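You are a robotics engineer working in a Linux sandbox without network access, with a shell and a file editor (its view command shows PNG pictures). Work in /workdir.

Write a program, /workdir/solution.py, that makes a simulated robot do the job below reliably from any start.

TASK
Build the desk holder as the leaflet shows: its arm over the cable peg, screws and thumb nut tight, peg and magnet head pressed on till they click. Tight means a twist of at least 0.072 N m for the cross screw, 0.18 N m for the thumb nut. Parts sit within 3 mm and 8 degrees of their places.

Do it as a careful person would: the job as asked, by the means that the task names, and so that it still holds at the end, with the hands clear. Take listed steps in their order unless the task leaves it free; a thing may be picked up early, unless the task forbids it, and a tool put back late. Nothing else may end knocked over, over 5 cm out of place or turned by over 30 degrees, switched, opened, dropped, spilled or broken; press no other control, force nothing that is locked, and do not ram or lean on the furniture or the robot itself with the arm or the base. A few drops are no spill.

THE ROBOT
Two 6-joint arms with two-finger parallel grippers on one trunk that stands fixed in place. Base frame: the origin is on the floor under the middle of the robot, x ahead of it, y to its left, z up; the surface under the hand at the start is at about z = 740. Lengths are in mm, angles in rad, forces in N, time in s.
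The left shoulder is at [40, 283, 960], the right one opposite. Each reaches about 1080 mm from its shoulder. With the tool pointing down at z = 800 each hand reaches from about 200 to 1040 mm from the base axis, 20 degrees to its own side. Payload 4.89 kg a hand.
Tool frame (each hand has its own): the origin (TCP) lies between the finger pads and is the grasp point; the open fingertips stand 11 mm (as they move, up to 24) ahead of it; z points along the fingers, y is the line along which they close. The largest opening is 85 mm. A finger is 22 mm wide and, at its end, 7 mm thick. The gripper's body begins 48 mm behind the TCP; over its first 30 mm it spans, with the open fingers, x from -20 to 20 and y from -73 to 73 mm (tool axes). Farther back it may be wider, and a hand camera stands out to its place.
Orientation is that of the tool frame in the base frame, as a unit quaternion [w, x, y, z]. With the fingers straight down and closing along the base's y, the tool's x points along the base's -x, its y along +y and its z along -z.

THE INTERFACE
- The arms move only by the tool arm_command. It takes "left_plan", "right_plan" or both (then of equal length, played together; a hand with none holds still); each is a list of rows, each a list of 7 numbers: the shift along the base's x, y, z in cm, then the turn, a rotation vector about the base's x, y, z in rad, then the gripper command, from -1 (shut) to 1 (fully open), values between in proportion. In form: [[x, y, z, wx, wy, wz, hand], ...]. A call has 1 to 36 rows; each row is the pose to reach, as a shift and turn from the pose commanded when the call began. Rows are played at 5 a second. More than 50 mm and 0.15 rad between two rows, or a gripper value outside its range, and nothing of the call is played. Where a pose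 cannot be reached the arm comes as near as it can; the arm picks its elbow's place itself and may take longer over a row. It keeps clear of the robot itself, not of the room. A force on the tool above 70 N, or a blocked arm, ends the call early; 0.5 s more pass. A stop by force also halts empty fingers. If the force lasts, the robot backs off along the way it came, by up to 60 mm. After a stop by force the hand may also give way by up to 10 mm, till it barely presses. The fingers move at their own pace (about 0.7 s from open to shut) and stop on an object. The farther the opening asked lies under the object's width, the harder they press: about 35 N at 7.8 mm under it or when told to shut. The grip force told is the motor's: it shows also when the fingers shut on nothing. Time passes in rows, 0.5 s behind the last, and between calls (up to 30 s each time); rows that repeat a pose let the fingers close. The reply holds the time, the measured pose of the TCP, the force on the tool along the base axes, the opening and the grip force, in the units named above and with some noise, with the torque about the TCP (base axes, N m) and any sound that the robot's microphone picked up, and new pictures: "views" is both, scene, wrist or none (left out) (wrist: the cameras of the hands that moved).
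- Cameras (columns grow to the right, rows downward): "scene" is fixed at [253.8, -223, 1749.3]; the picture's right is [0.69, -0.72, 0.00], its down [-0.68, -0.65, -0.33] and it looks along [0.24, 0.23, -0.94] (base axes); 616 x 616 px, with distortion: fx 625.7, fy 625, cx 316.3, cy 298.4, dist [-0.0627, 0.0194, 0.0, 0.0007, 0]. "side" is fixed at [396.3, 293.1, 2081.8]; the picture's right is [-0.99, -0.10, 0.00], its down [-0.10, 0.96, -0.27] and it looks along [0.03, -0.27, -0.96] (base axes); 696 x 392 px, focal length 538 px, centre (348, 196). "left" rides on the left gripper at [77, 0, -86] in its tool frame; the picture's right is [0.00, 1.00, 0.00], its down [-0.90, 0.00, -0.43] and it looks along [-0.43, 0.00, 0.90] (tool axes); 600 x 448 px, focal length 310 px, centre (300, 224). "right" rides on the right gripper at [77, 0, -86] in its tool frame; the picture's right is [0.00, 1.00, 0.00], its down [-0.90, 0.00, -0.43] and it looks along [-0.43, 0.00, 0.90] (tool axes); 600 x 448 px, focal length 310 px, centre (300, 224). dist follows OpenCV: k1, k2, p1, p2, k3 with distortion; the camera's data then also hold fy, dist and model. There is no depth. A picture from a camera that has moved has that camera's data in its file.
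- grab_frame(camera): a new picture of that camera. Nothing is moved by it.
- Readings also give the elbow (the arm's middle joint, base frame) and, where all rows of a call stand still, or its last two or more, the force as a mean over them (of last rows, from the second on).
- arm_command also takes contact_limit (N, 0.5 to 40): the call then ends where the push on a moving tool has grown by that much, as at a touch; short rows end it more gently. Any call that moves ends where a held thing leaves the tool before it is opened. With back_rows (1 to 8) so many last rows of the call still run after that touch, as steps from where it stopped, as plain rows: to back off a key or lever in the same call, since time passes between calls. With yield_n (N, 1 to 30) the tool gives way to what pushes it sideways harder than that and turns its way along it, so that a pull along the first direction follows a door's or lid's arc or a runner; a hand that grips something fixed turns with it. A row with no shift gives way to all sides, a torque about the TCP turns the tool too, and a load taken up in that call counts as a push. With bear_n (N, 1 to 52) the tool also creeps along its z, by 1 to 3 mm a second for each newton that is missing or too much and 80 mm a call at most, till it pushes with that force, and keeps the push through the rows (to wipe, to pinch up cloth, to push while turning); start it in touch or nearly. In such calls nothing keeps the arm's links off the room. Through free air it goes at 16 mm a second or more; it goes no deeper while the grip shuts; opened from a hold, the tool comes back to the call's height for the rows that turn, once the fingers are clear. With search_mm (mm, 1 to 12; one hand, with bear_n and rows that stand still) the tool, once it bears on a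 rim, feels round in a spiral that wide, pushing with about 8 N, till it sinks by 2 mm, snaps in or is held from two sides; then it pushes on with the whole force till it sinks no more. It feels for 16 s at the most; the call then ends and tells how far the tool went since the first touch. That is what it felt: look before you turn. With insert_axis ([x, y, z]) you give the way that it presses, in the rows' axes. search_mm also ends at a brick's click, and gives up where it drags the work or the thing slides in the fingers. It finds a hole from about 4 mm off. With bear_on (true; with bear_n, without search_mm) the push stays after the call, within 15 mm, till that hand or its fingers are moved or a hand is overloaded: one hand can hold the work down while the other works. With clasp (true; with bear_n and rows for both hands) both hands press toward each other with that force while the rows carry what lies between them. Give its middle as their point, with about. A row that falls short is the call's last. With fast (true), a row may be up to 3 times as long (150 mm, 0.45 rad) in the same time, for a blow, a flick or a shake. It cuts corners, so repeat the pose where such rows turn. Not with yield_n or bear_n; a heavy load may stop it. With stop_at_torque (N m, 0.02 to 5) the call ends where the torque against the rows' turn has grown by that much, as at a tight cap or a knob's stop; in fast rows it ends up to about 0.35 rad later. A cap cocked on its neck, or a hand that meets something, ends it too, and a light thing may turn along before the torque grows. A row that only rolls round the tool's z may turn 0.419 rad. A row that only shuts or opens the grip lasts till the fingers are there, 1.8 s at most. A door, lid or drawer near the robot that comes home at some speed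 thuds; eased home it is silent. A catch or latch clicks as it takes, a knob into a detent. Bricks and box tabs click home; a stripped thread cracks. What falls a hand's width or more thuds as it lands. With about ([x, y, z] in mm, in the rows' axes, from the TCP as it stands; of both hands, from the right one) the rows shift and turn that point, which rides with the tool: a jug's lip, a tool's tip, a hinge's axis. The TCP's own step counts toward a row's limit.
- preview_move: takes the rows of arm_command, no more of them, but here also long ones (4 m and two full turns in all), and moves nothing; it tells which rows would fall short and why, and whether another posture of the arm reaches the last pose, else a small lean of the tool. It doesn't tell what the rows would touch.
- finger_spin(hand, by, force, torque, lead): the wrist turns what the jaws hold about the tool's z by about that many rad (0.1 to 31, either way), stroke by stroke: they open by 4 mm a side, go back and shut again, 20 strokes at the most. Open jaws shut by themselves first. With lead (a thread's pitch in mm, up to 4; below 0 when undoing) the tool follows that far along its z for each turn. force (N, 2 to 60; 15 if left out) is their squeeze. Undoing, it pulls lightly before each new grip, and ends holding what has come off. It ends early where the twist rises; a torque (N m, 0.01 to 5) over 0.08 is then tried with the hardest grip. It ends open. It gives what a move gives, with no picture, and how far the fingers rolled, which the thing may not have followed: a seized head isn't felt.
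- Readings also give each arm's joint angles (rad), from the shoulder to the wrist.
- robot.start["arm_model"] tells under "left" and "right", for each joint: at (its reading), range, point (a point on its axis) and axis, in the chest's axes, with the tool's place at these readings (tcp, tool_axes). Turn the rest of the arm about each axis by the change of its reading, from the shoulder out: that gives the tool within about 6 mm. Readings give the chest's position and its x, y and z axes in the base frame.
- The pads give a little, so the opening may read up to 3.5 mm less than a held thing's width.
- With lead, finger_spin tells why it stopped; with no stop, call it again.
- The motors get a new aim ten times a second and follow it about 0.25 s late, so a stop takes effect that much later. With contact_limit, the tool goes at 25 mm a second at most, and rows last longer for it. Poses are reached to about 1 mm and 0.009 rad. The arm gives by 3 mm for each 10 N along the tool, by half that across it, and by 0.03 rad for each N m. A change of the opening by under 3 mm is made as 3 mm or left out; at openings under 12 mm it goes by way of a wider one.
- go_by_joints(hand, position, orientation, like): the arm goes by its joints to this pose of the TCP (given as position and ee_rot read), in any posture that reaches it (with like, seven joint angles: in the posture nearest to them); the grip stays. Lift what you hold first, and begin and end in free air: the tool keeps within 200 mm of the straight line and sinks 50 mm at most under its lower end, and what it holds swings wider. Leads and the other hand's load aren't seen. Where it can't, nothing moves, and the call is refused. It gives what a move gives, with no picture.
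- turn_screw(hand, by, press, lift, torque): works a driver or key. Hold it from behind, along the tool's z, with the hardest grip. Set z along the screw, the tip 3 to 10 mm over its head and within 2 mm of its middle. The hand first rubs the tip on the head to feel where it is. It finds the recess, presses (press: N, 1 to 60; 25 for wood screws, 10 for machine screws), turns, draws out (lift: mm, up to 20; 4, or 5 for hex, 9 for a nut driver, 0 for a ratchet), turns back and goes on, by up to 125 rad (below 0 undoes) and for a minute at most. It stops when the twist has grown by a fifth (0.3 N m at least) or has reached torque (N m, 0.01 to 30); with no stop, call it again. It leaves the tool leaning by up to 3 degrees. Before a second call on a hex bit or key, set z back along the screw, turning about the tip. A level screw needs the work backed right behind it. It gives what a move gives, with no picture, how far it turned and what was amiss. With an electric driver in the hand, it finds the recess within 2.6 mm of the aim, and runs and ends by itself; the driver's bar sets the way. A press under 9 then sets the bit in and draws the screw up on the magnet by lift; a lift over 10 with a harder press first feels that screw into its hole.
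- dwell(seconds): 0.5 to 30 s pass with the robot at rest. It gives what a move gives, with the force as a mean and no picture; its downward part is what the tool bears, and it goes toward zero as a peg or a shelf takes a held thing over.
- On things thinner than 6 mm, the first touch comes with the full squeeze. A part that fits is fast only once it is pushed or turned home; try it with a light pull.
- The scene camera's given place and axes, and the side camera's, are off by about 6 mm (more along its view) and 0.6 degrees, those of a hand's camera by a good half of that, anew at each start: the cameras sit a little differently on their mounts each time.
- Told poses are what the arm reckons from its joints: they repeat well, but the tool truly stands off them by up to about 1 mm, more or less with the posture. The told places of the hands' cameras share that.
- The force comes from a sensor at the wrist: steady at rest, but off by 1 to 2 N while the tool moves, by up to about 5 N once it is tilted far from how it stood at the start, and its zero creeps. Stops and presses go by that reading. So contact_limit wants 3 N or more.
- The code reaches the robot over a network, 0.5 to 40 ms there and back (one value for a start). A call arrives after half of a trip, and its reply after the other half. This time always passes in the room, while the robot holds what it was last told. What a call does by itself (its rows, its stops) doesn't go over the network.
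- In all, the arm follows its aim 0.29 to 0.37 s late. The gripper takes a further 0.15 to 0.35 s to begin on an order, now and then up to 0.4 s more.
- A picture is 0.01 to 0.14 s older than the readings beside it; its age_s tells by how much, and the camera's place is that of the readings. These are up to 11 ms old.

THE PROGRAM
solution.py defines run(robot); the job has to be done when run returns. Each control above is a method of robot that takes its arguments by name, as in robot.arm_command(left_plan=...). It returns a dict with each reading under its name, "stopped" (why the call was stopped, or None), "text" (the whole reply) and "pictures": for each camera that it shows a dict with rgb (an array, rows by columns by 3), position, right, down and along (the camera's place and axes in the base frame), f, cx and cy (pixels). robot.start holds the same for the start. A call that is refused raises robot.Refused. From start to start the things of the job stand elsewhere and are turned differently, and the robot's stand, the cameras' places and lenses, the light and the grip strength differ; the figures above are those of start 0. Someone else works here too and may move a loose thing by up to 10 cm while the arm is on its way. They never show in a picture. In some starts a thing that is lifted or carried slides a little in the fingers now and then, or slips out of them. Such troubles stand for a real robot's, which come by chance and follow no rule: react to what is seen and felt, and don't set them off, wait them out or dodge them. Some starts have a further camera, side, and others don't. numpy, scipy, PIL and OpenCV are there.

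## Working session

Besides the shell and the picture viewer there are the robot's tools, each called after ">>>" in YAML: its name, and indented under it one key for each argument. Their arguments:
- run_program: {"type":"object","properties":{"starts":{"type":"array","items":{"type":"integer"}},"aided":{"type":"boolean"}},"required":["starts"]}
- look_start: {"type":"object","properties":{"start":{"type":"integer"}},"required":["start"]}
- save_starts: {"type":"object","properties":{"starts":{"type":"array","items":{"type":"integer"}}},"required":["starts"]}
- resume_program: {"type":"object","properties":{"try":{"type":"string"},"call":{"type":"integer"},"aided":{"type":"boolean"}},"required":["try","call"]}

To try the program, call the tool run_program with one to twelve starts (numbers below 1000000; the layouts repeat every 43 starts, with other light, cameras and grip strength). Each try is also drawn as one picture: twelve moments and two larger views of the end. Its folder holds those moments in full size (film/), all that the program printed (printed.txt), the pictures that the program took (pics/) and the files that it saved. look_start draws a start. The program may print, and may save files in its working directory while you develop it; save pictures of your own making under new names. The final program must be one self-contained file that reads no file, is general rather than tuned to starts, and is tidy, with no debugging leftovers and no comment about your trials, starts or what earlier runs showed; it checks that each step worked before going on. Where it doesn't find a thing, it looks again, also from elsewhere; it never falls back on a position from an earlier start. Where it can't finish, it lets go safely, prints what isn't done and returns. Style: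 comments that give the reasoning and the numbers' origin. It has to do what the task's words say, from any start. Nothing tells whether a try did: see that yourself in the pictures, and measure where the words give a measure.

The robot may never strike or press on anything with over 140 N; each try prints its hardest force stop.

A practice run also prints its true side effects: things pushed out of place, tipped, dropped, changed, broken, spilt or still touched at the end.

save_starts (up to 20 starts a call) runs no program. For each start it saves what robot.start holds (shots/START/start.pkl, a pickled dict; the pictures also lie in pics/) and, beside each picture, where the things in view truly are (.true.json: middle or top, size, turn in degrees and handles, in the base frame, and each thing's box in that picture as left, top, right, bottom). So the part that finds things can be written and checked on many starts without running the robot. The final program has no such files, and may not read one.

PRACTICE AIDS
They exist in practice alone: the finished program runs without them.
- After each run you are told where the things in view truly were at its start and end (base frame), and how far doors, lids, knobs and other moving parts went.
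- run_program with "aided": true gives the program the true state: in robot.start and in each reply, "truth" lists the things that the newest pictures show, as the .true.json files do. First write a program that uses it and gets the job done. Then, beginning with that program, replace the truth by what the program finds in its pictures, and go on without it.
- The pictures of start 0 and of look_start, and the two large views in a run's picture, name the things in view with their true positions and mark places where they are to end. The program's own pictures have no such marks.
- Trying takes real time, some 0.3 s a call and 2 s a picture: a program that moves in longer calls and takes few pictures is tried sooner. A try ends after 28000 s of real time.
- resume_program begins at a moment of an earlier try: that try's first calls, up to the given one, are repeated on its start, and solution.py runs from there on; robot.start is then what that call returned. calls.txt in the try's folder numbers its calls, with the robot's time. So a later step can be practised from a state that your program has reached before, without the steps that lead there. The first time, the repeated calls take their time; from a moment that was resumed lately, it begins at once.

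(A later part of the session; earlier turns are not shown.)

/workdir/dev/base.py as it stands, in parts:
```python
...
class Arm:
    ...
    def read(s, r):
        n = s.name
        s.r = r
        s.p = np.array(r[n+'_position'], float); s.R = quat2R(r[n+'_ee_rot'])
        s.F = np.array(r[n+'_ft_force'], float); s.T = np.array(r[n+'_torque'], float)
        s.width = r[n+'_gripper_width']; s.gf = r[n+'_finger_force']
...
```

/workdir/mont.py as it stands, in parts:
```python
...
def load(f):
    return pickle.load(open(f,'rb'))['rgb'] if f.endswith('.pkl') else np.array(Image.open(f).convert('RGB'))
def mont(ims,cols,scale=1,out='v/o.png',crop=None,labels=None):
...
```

View /workdir/v/o.png

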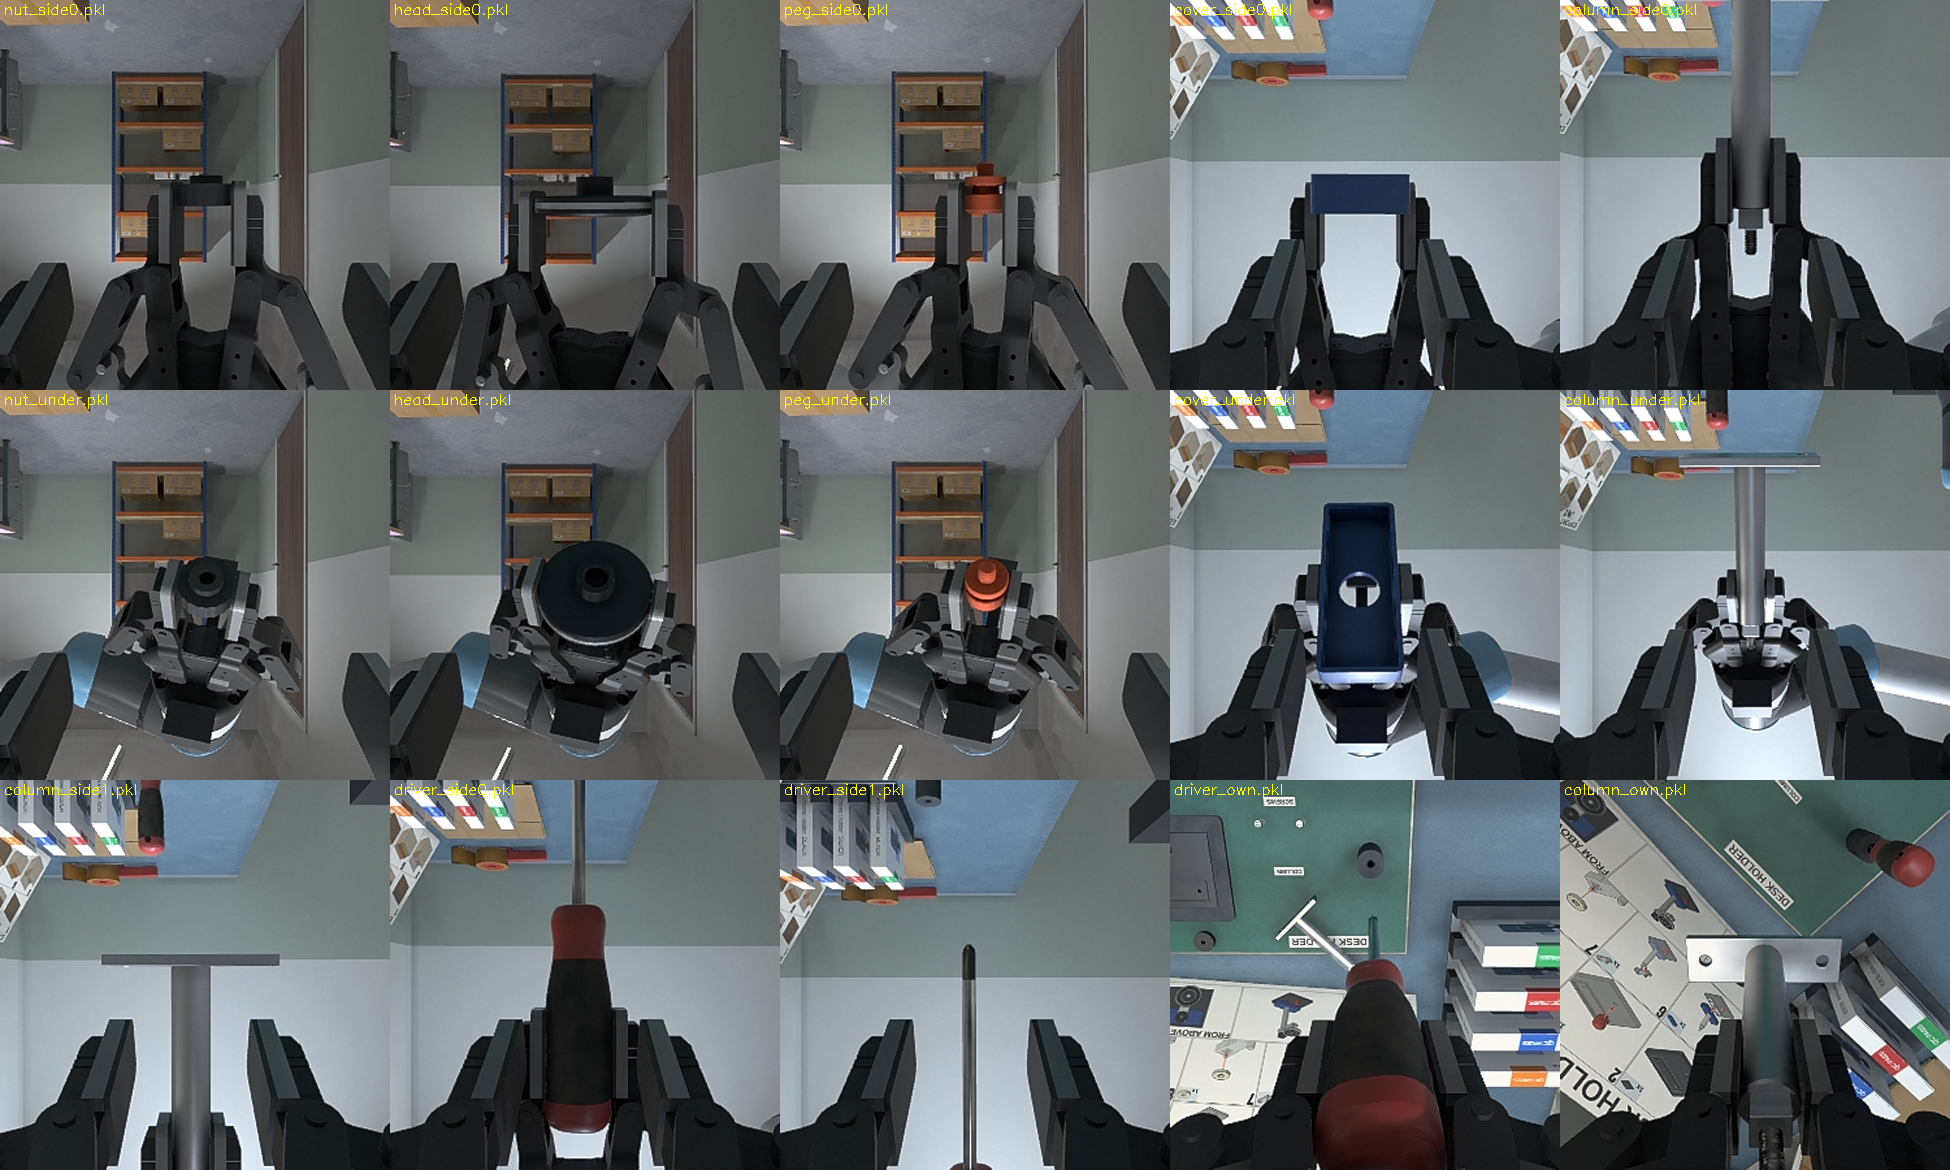

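View /workdir/runs/004_start11/film.png

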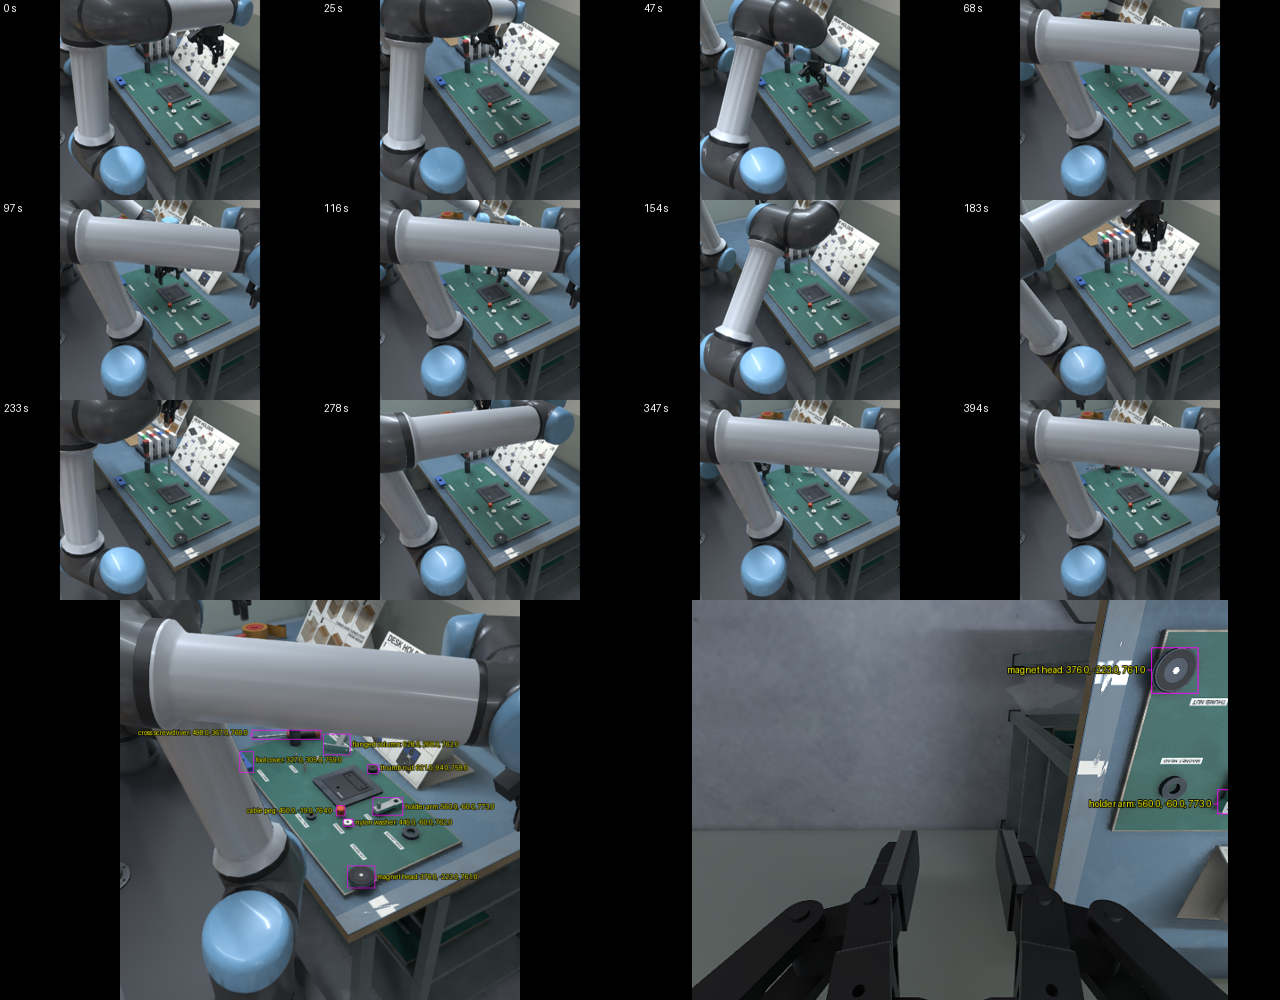

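```bash
cd /workdir; R=runs/004_start11; sed -n 1,28p $R/printed.txt | cut -c1-100; cat > dev/geo.py <<'E'
import numpy as np,cv2,pickle
def cam(P): return np.array(P['position'],float), np.array([P['right'],P['down'],P['along']],float)
def proj(P,X):
    c,M=cam(P); q=(np.asarray(X,float)-c)@M.T
    return np.stack([P['cx']+P['f']*q[...,0]/q[...,2],P['cy']+P['f']*q[...,1]/q[...,2]],-1)
def back(P,uv,z):
    c,M=cam(P); uv=np.asarray(uv,float)
    d=np.stack([(uv[...,0]-P['cx'])/P['f'],(uv[...,1]-P['cy'])/P['f'],np.ones(uv.shape[:-1])],-1)@M
    return c+d*((z-c[2])/d[...,2])[...,None]
def plane(P,o,u,v,ur,vr,res,grid=None):
    U,V=np.meshgrid(np.arange(ur[0],ur[1],res),np.arange(vr[0],vr[1],res))
    X=np.array(o,float)+U[...,None]*np.array(u,float)+V[...,None]*np.array(v,float)
    m=proj(P,X).astype(np.float32)
    im=cv2.remap(P['rgb'],m[...,0],m[...,1],cv2.INTER_CUBIC)
    if grid:
        for a in range(int(np.ceil(ur[0]/grid))*grid,int(ur[1]),grid):
            for b in range(int(np.ceil(vr[0]/grid))*grid,int(vr[1]),grid):
                cv2.circle(im,(int(round((a-ur[0])/res)),int(round((b-vr[0])/res))),1,(255,255,0) if a and b else (255,0,255),-1)
            if a%(2*grid)==0: cv2.putText(im,str(a),(int((a-ur[0])/res)-8,10),0,0.35,(255,255,0),1)
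        for b in range(int(np.ceil(vr[0]/grid))*grid,int(vr[1]),grid):
            if b%(2*grid)==0: cv2.putText(im,str(b),(0,int((b-vr[0])/res)+4),0,0.35,(255,255,0),1)
    return im
def ld(f): return pickle.load(open(f,'rb'))
E
python3 - <<'E'
import sys; sys.path.insert(0,'dev')
from geo import *; from mont import *
ims=[]
for n in ['cal_right_00','cal_left_01']:
    P=ld(f'runs/004_start11/{n}.pkl')
    c,M=cam(P); print(P['tR'].T@(c-P['tp']), (M@P['tR']).round(4))
    ims.append(plane(P,[485,70,752],[0,1,0],[1,0,0],(-340,20) if 'right' in n else (-20,340),(-190,190),0.4,10))
mont(ims,2)
E
```

```text
 right t 4.0 p [ 430.   -80.4 1010.1] cp [ 430.  -80. 1010.] F [0.2 0.5 0.3] T [-0.07  0.    0.04] w
 right t 7.0 p [ 430.2  219.7 1009.7] cp [ 430.  220. 1010.] F [-0.6  0.6 -0.2] T [-0.09 -0.08  0.05
 right t 10.7 p [480.5  69.7 999.8] cp [ 480.   70. 1000.] F [-0.1 -0.1  0. ] T [ 0.02 -0.01  0.  ] 
 right t 16.7 p [480.7  69.8 999.7] cp [ 480.   70. 1000.] F [ 0.  -0.1  0. ] T [0.01 0.01 0.  ] w 8
 right t 20.4 p [480.6  69.8 999.6] cp [ 480.   70. 1000.] F [-0.1  0.3  0. ] T [-0.02  0.    0.  ] 
 right t 24.8 p [480.6  68.6 999.4] cp [ 480.   70. 1000.] F [-0.8 -0.1  0.5] T [ 0.03 -0.12  0.  ] 
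 right t 29.9 p [480.6  68.6 999.4] cp [ 480.   70. 1000.] F [-0.6  0.1 -0.1] T [-0.01 -0.09  0.01] 
 right t 32.0 p [480.8  38.7 870.2] cp [480.  40. 870.] F [-0.1  0.4  0.1] T [-0.05 -0.01  0.  ] w 8
 right t 35.8 p [480.6  38.8 870.3] cp [480.  40. 870.] F [-0.1 -0.3  0.4] T [ 0.06 -0.02  0.02] w 8
 right t 41.7 p [480.7  28.6 870.2] cp [480.  30. 870.] F [-0.1  0.1  0. ] T [ 0.01  0.   -0.01] w 8
 right t 43.7 p [525.6  69.1 810.3] cp [525.  70. 810.] F [-0.3 -0.4  0.2] T [ 0.06 -0.06  0.01] w 8
 right t 47.4 p [525.6  69.  810.5] cp [525.  70. 810.] F [-0.4 -0.1  0.4] T [ 0.04 -0.07  0.01] w 8
 right t 51.2 p [525.5  69.2 810. ] cp [525.  70. 810.] F [ 0.  -0.1  0.4] T [0.01 0.   0.01] w 85.1
 right t 54.9 p [520.7  68.5 860. ] cp [520.  70. 860.] F [ 0.2  0.5 -0.1] T [-0.06  0.03  0.02] w 8
 left t 64.7 p [ 429.8  -80.2 1010.1] cp [ 430.  -80. 1010.] F [-0.1  0.1  0.4] T [ 0.02 -0.05  0.01
 left t 67.6 p [ 429.8  219.6 1009.7] cp [ 430.  220. 1010.] F [-0.3 -0.8  0.4] T [ 0.15 -0.1  -0.05
 left t 71.4 p [ 479.8   69.8 1000.7] cp [ 480.   70. 1000.] F [-0.1  0.1  0.1] T [-0.02 -0.02 -0.02
 left t 77.3 p [ 479.9   70.2 1000.5] cp [ 480.   70. 1000.] F [-0.4 -0.4  0. ] T [ 0.05 -0.05  0.  
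 left t 81.0 p [ 479.8   70.1 1000.6] cp [ 480.   70. 1000.] F [-0.1  0.1 -0.1] T [-0.02 -0.02  0.01
 left t 86.2 p [ 480.4   70.9 1000.7] cp [ 480.   70. 1000.] F [ 0.1 -0.1 -0.1] T [ 0.02 -0.01  0.  
 left t 91.3 p [ 479.6   69.9 1000.7] cp [ 480.   70. 1000.] F [-0.1  0.2  0.2] T [-0.02 -0.02 -0.02
 left t 93.5 p [480.   40.2 870.1] cp [480.  40. 870.] F [-0.1 -0.5  0.1] T [ 0.07 -0.02  0.  ] w 85
 left t 97.2 p [480.4  40.2 870.3] cp [480.  40. 870.] F [ 0.1  0.2 -0.4] T [-0.03  0.02 -0.01] w 85
 left t 103.2 p [480.2  30.  870.4] cp [480.  30. 870.] F [-0.3 -0.2 -0.2] T [ 0.04 -0.04 -0.01] w 8
 left t 105.1 p [525.4  70.2 810. ] cp [525.  70. 810.] F [ 0.1 -0.2  0.3] T [0.03 0.   0.  ] w 85.1
 left t 108.9 p [525.3  70.1 810.1] cp [525.  70. 810.] F [-0.5 -0.5  0.1] T [ 0.06 -0.08  0.  ] w 8
 left t 112.6 p [525.3  70.  810.2] cp [525.  70. 810.] F [-0.7 -0.7  0.3] T [ 0.1  -0.11  0.  ] w 8
 left t 116.3 p [520.4  70.1 860.3] cp [520.  70. 860.] F [-0.2 -0.7 -0.2] T [ 0.13 -0.03 -0.04] w 8
[ 76.10645633  -0.7779768  -86.01826584] [[-1.900e-03  1.000e+00  5.000e-04]
 [-9.026e-01 -1.500e-03 -4.304e-01]
 [-4.304e-01 -1.400e-03  9.026e-01]]
[ 76.6140346    1.8        -87.73989801] [[-1.400e-03  1.000e+00 -6.000e-04]
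 [-9.028e-01 -1.500e-03 -4.300e-01]
 [-4.300e-01  0.000e+00  9.028e-01]]
```

View /workdir/v/o.png

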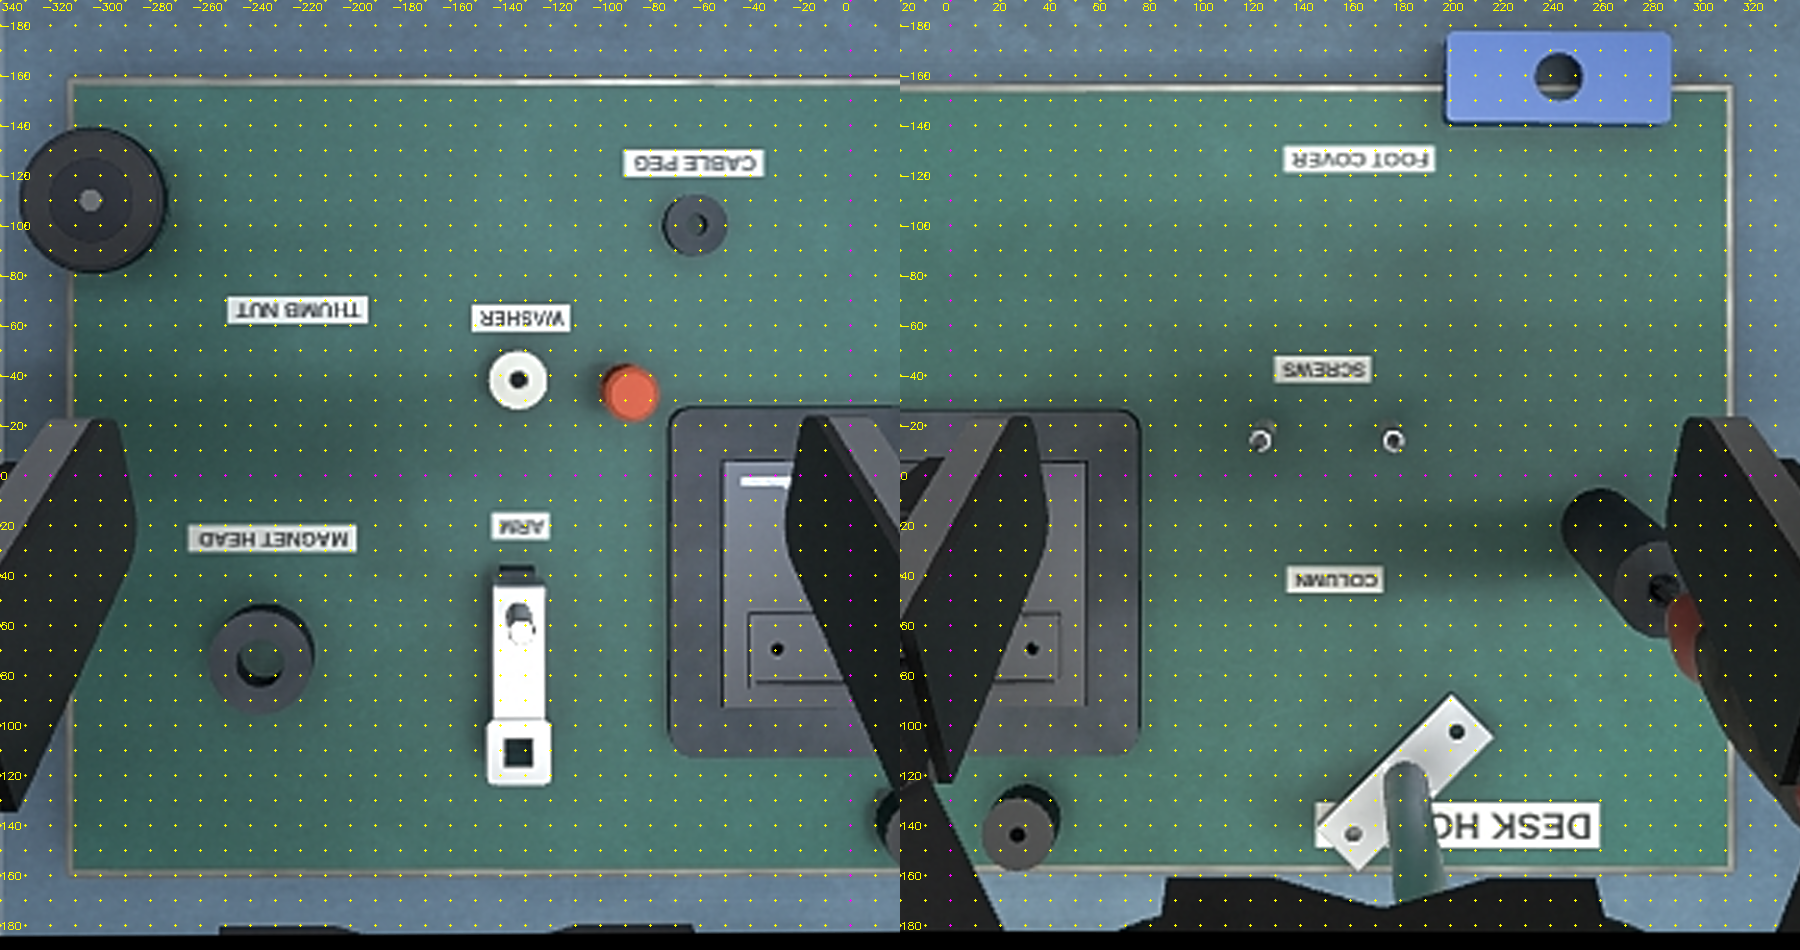

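```bash
cd /workdir; cat > dev/cal.py <<'E'
import sys; sys.path.insert(0,'dev'); sys.path.insert(0,'.')
from geo import *; from mont import *
from scipy.optimize import least_squares
from scipy.spatial.transform import Rotation as Rot
from scipy import ndimage as ndi
LAB=np.array([[-125,-60,11,56],[-66,-220,11,56],[-63,-130,11,39],[20.5,-130,11,23],[25,-230,11,67],[-129,160,11,61],[-44,145,11,39],[40,150,11,39],[138,200,18,113]],float)
def meas(P,O,l):
    res=.25; m=9
    c=O+[l[0],l[1],0]
    cs=proj(P,c+np.array([[a*(l[2]/2+4),b*(l[3]/2+4),0] for a in(-1,1) for b in(-1,1)]))
    if cs.min()<0 or cs[:,0].max()>599 or cs[:,1].max()>447: return
    im=plane(P,c,[0,1,0],[1,0,0],(-l[3]/2-m,l[3]/2+m),(-l[2]/2-m,l[2]/2+m),res)[...,0].astype(np.float32)
    bg=np.median(np.r_[im[0],im[-1],im[:,0],im[:,-1]]); hi=np.percentile(im,96)
    if hi<bg*1.4+15: return
    M=(im>(bg+hi)/2).astype(np.uint8); M=cv2.morphologyEx(M,cv2.MORPH_CLOSE,np.ones((13,13)))
    cn=max(cv2.findContours(M,cv2.RETR_EXTERNAL,cv2.CHAIN_APPROX_NONE)[0],key=cv2.contourArea)
    h=cv2.convexHull(cn); (cx,cy),(w,hh),a=cv2.minAreaRect(h); d=sorted([w*res,hh*res])
    if abs(d[0]-l[2])>2 or abs(d[1]-l[3])>2.5 or cv2.contourArea(h)<.9*w*hh: return
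    mo=cv2.moments(h); cx,cy=mo['m10']/mo['m00'],mo['m01']/mo['m00']
    X=c+[cy*res-l[2]/2-m,cx*res-l[3]/2-m,0]
    return proj(P,X),d
C0=np.array([77,0,-86.]); M0=np.array([[0,1,0],[-.9028,0,-.43],[-.43,0,.9028]])
def mounted(P,x):
    Q=dict(P); Q['position']=P['tp']+P['tR']@(C0+x[:3]); M=M0@Rot.from_rotvec(x[3:6]).as_matrix().T@P['tR'].T
    Q['right'],Q['down'],Q['along']=M; Q['cx']=299.5; Q['cy']=223.5; return Q
if __name__=='__main__':
    np.set_printoptions(suppress=True,linewidth=200)
    O=np.array([485,70,752.])
    obs=[]
    for h,hn in enumerate(['right','left']):
        for k in range(14):
            P=ld(f'runs/004_start11/cal_{hn}_{k:02d}.pkl')
            c,M=cam(P)
            for i,l in enumerate(LAB):
                r=meas(P,O,l)
                if r: obs.append((h,k,i,P,*r))
            if k<4: print((P['tR'].T@(c-P['tp'])).round(2),Rot.from_matrix(M0.T@M@P['tR']).as_rotvec().round(4))
    for i in range(9): print(i,np.median([o[5] for o in obs if o[2]==i] or [0],0))
    def told(P,x):
        c,M=cam(P); Q=dict(P); Q['position']=c+P['tR']@x[:3]; Q['right'],Q['down'],Q['along']=M@Rot.from_rotvec(P['tR']@x[3:6]).as_matrix().T; Q['cx']=299.5; Q['cy']=223.5; Q['f']=P['f']*(1+x[12]); return Q
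    def f(x):
        r=[]
        for h,k,i,P,uv,d in obs:
            y=x[h*13:h*13+13]
            X=O+y[6:9]+Rot.from_rotvec(y[9:12]).apply([*(LAB[i,:2]+x[26+2*i:28+2*i]),0])
            r.append(proj(told(P,y),X)-uv)
        return np.r_[np.ravel(r),x[26:]*.02,x[[11,24]]*100,x[[6,7,19,20]]*.1]
    s=least_squares(f,np.zeros(44),loss='soft_l1',f_scale=.3,x_scale='jac')
    print(s.x[:26].reshape(2,13).round(4)); print((LAB[:,:2]+s.x[26:].reshape(-1,2)).round(2))
    r=s.fun[:2*len(obs)].reshape(-1,2)
    for h in range(2):
        for k in range(14):
            q=np.array([r[j] for j,o in enumerate(obs) if o[:2]==(h,k)])
            if len(q): print(h,k,len(q),q.mean(0).round(2),q.std(0).round(2))
    np.save('dev/cal11.npy',s.x[:26].reshape(2,13))
E
python3 dev/cal.py
```

```text
[ 76.11  -0.78 -86.02] [-0.0005  0.0005 -0.002 ]
[ 76.25  -0.58 -85.62] [-0.0006  0.0004 -0.0019]
[ 75.88  -0.63 -85.81] [-0.0002  0.      0.0003]
[ 76.38  -0.86 -85.71] [-0.0006  0.0018 -0.0023]
[ 76.56   1.87 -87.47] [-0.001  -0.0013 -0.0016]
[ 76.61   1.8  -87.74] [ 0.0006  0.     -0.0014]
[ 76.68   1.53 -87.52] [ 0.0011  0.0003 -0.001 ]
[ 76.88   1.68 -87.71] [-0.0019  0.0007 -0.0001]
0 [10.5 55.5]
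1 [10.5        55.62499619]
2 [10.5        38.99999237]
3 [10.5  22.75]
4 [10.5  67.25]
5 [10.5        60.49999237]
6 [10.5        38.79112816]
7 [10.75 38.75]
8 0.0
[[-1.076   1.6946  1.5077 -0.0025  0.0029 -0.0019  0.0571  0.0563  0.2941 -0.0015 -0.0007  0.0006 -0.0018]
 [ 2.2994 -5.819  -2.198   0.001   0.0041  0.0011 -0.1774  0.0556 -0.1169 -0.0004 -0.0005 -0.0006  0.0001]]
[[-125.18  -59.48]
 [ -66.61 -217.5 ]
 [ -63.59 -128.35]
 [  19.28 -128.51]
 [  24.13 -227.35]
 [-129.07  157.9 ]
 [ -44.18  143.18]
 [  40.71  147.94]
 [ 138.    200.  ]]
0 0 8 [-0.05 -0.04] [0.18 0.08]
0 1 6 [-0.02  0.06] [0.14 0.06]
0 2 4 [-0.23  0.1 ] [0.02 0.04]
0 3 5 [0.15 0.02] [0.07 0.12]
0 4 8 [0.09 0.  ] [0.06 0.09]
0 5 7 [-0.04 -0.05] [0.14 0.09]
0 6 7 [-0.03 -0.03] [0.08 0.07]
0 7 3 [ 0.12 -0.01] [0.12 0.08]
0 8 4 [0.2  0.04] [0.01 0.09]
0 9 5 [0.04 0.08] [0.15 0.1 ]
0 10 1 [-0.25 -0.21] [0. 0.]
0 12 1 [-0.12 -0.02] [0. 0.]
0 13 4 [-0.22 -0.04] [0.21 0.09]
1 0 8 [0.01 0.05] [0.13 0.09]
1 1 6 [-0.01 -0.01] [0.24 0.08]
1 2 4 [ 0.03 -0.13] [0.1  0.07]
1 3 5 [-0.02 -0.14] [0.05 0.11]
1 4 8 [-0.14  0.09] [0.24 0.11]
1 5 6 [-0.02 -0.08] [0.07 0.07]
1 6 8 [0.02 0.08] [0.22 0.09]
1 7 3 [-0.19 -0.13] [0.24 0.19]
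1 8 3 [0.26 0.21] [0.02 0.15]
1 9 5 [ 0.01 -0.03] [0.06 0.08]
1 10 1 [-0.23 -0.08] [0. 0.]
1 11 1 [0.15 0.13] [0. 0.]
1 12 1 [ 0.1  -0.04] [0. 0.]
1 13 4 [-0.07 -0.07] [0.15 0.09]
```

```bash
cd /workdir; cat >> dev/geo.py <<'E'
def fix(P,x):
    from scipy.spatial.transform import Rotation as Rot
    c,M=cam(P); Q=dict(P); Q['position']=c+P['tR']@x[:3]; Q['right'],Q['down'],Q['along']=M@Rot.from_rotvec(P['tR']@x[3:6]).as_matrix().T; Q['cx']=299.5; Q['cy']=223.5; Q['f']=P['f']*(1+x[12]); return Q
def gam(P,g=.6):
    Q=dict(P); Q['rgb']=(255*(P['rgb']/255.)**g).astype(np.uint8); return Q
E
python3 - <<'E'
import sys; sys.path.insert(0,'dev')
from geo import *; from mont import *
X=np.load('dev/cal11.npy'); R='runs/004_start11/'
ims=[]
for n,j,h,zt,rng in [('nut',0,1,779,(-10,30)),('head',0,1,779,(-10,30)),('peg',0,1,786,(-10,30)),('column',0,0,850,(95,135)),('column',1,0,850,(-10,30)),('driver',1,0,925.3,(-10,30))]:
    P=gam(fix(ld(f'{R}{n}_side{j}.pkl'),X[h])); p,RR=ld(f'{R}{n}_pose{j}.pk')
    ims.append(plane(P,p-[0,0,zt-752],[1,0,0],[0,0,-1],(-32,32),(-rng[1],-rng[0]),0.1,5))
mont(ims,3)
P=gam(fix(ld(f'{R}driver_side0.pkl'),X[0])); p,RR=ld(f'{R}driver_pose0.pk')
a=plane(P,p,[1,0,0],[0,0,-1],(-60,60),(-60,100),0.25,10)
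P=gam(fix(ld(f'{R}cal_right_11.pkl'),X[0]),.8)
b=plane(P,[485,70,764],[0,1,0],[1,0,0],(-60,60),(-20,100),0.1875,10)
P=gam(fix(ld(f'{R}peg_side0.pkl'),X[1])); p,RR=ld(f'{R}peg_pose0.pk')
c=plane(P,p,[1,0,0],[0,0,-1],(-80,80),(-130,30),0.25,10)
mont([a,b,c],3,out='v/o2.png')
E
```

```text
(no output)
```

View /workdir/v/o.png

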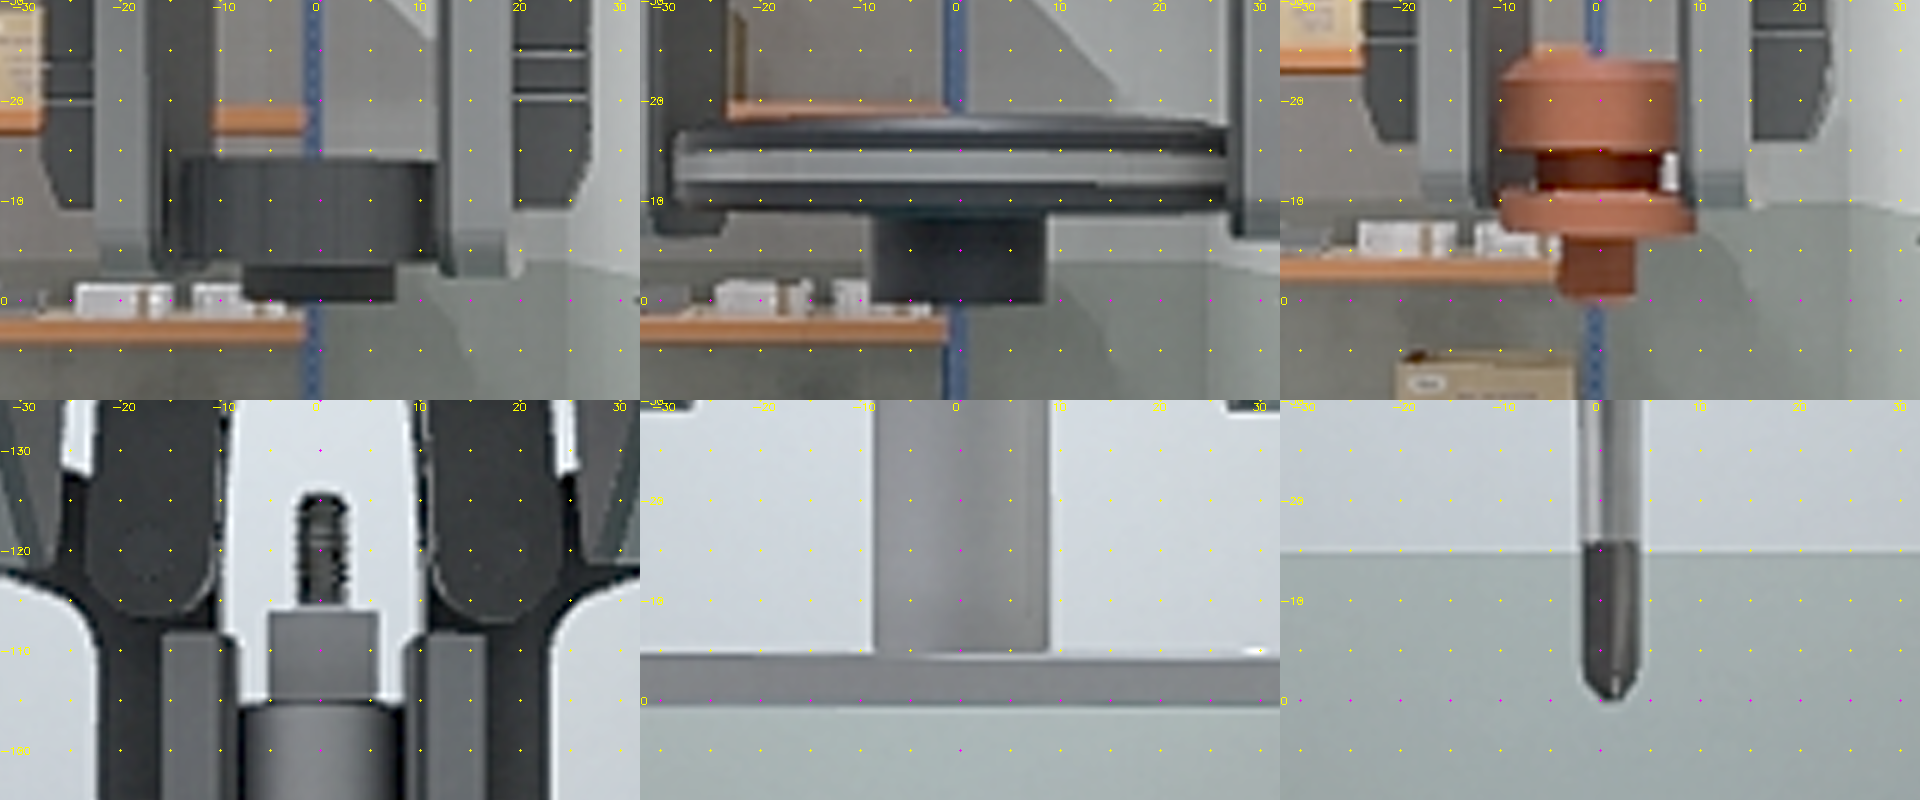

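View /workdir/v/o2.png

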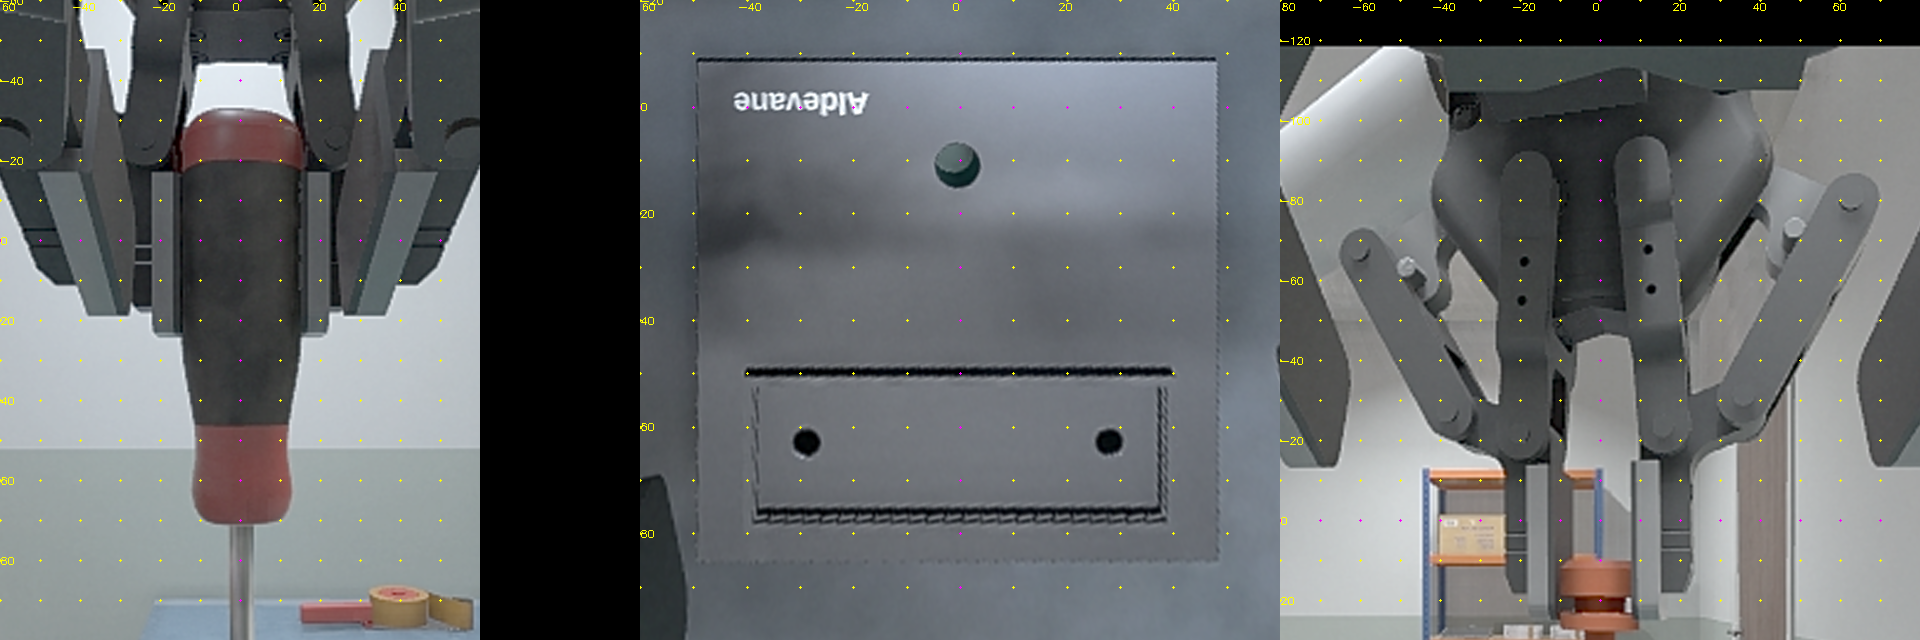

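```bash
cd /workdir; python3 - <<'E'
import sys; sys.path.insert(0,'dev')
from geo import *; from mont import *
X=np.load('dev/cal11.npy'); R='runs/004_start11/'
O=np.array([485,70,0.])
def blob(P,c,r):
    im=plane(P,O+c,[1,0,0],[0,1,0],(-r-3,r+3),(-r-3,r+3),0.1)[...,0].astype(float)
    bg=np.median(np.r_[im[0],im[-1],im[:,0],im[:,-1]]); t=bg*.8 if r>3 and r<5 else (bg+im.min())/2
    cn=max(cv2.findContours((im<t).astype(np.uint8),0,1)[0],key=cv2.contourArea); m=cv2.moments(cv2.convexHull(cn))
    return O+c+[m['m10']/m['m00']*.1-r-3,m['m01']/m['m00']*.1-r-3,0], np.sqrt(m['m00']/np.pi)*.2
for name,c,r in [('peg',[12,0,761],4.3),('s1',[65,-29,761],2.5),('s2',[65,29,761],2.5),('sq',[100,-130,773],6),('wash',[-40,-130,764],3)]:
  for h,hn in enumerate(['right','left']):
    A=np.zeros((3,3));b=np.zeros(3);D=[];L=[]
    for k in (7,8,9,10,11,12,13) if c[1]>-100 else (7,8,9,0,13):
        P=fix(ld(f'{R}cal_{hn}_{k:02d}.pkl'),X[h])
        try: p,d=blob(P,np.array(c),r)
        except: continue
        if abs(d-2*r)>1.5: continue
        v=p-P['position']; v/=np.linalg.norm(v); N=np.eye(3)-np.outer(v,v); A+=N; b+=N@p; D.append(d); L.append((N,p))
    q=np.linalg.solve(A,b); print(name,hn,(q-O-X[h][6:9]).round(2),np.round(D,1),np.round([np.linalg.norm(N@(q-p)) for N,p in L],2))
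ims=[]
for k,h in [(7,0),(8,0)]:
    P=gam(fix(ld(f'{R}cal_right_{k:02d}.pkl'),X[h]),.8)
    ims.append(plane(P,[485,70-130,772],[0,1,0],[1,0,0],(-30,30),(25,125),0.15,5))
for k,h in [(10,0),(12,0)]:
    P=gam(fix(ld(f'{R}cal_right_{k:02d}.pkl'),X[h]),.8)
    ims.append(plane(P,[485,70,761],[1,0,0],[0,1,0],(35,95),(-50,50),0.15,5))
mont(ims,4)
E
```

```text
peg right [ 1.1870e+01 -1.6000e-01  7.6075e+02] [8.7 8.7 8.8 8.5 8.8 8.7 8.9] [0.05 0.11 0.15 0.14 0.12 0.07 0.2 ]
peg left [ 1.1850e+01 -2.2000e-01  7.6053e+02] [8.7 8.7 8.9 8.6 8.6 8.9] [0.13 0.3  0.33 0.06 0.09 0.04]
s1 right [ 64.92 -29.08 760.78] [4.8 5.  4.9 5.  5.  5.2 5. ] [0.08 0.13 0.05 0.16 0.1  0.14 0.19]
s1 left [ 64.99 -29.29 760.48] [4.7 5.  5.  4.9 4.9 5.2 5. ] [0.03 0.19 0.17 0.12 0.15 0.14 0.14]
s2 right [ 64.88  28.91 760.78] [4.8 4.8 5.1 4.9 4.9 5.  5. ] [0.1  0.13 0.16 0.28 0.12 0.18 0.21]
s2 left [ 65.03  28.77 760.54] [4.8 4.7 5.1 4.8 5.  4.9 5. ] [0.07 0.14 0.26 0.17 0.07 0.08 0.13]
sq right [ 100.28 -130.34  769.54] [12.  12.3] [0.02 0.02]
sq left [  99.49 -130.41  770.57] [12.2 12.2] [0.24 0.24]
wash right [ -40.07 -130.11  763.34] [6.8 6.8 6.6 6.6 6.8] [0.02 0.28 0.17 0.15 0.2 ]
wash left [ -40.24 -130.37  762.97] [6.7 6.8 6.5 6.4 6.6] [0.12 0.38 0.16 0.34 0.06]
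```

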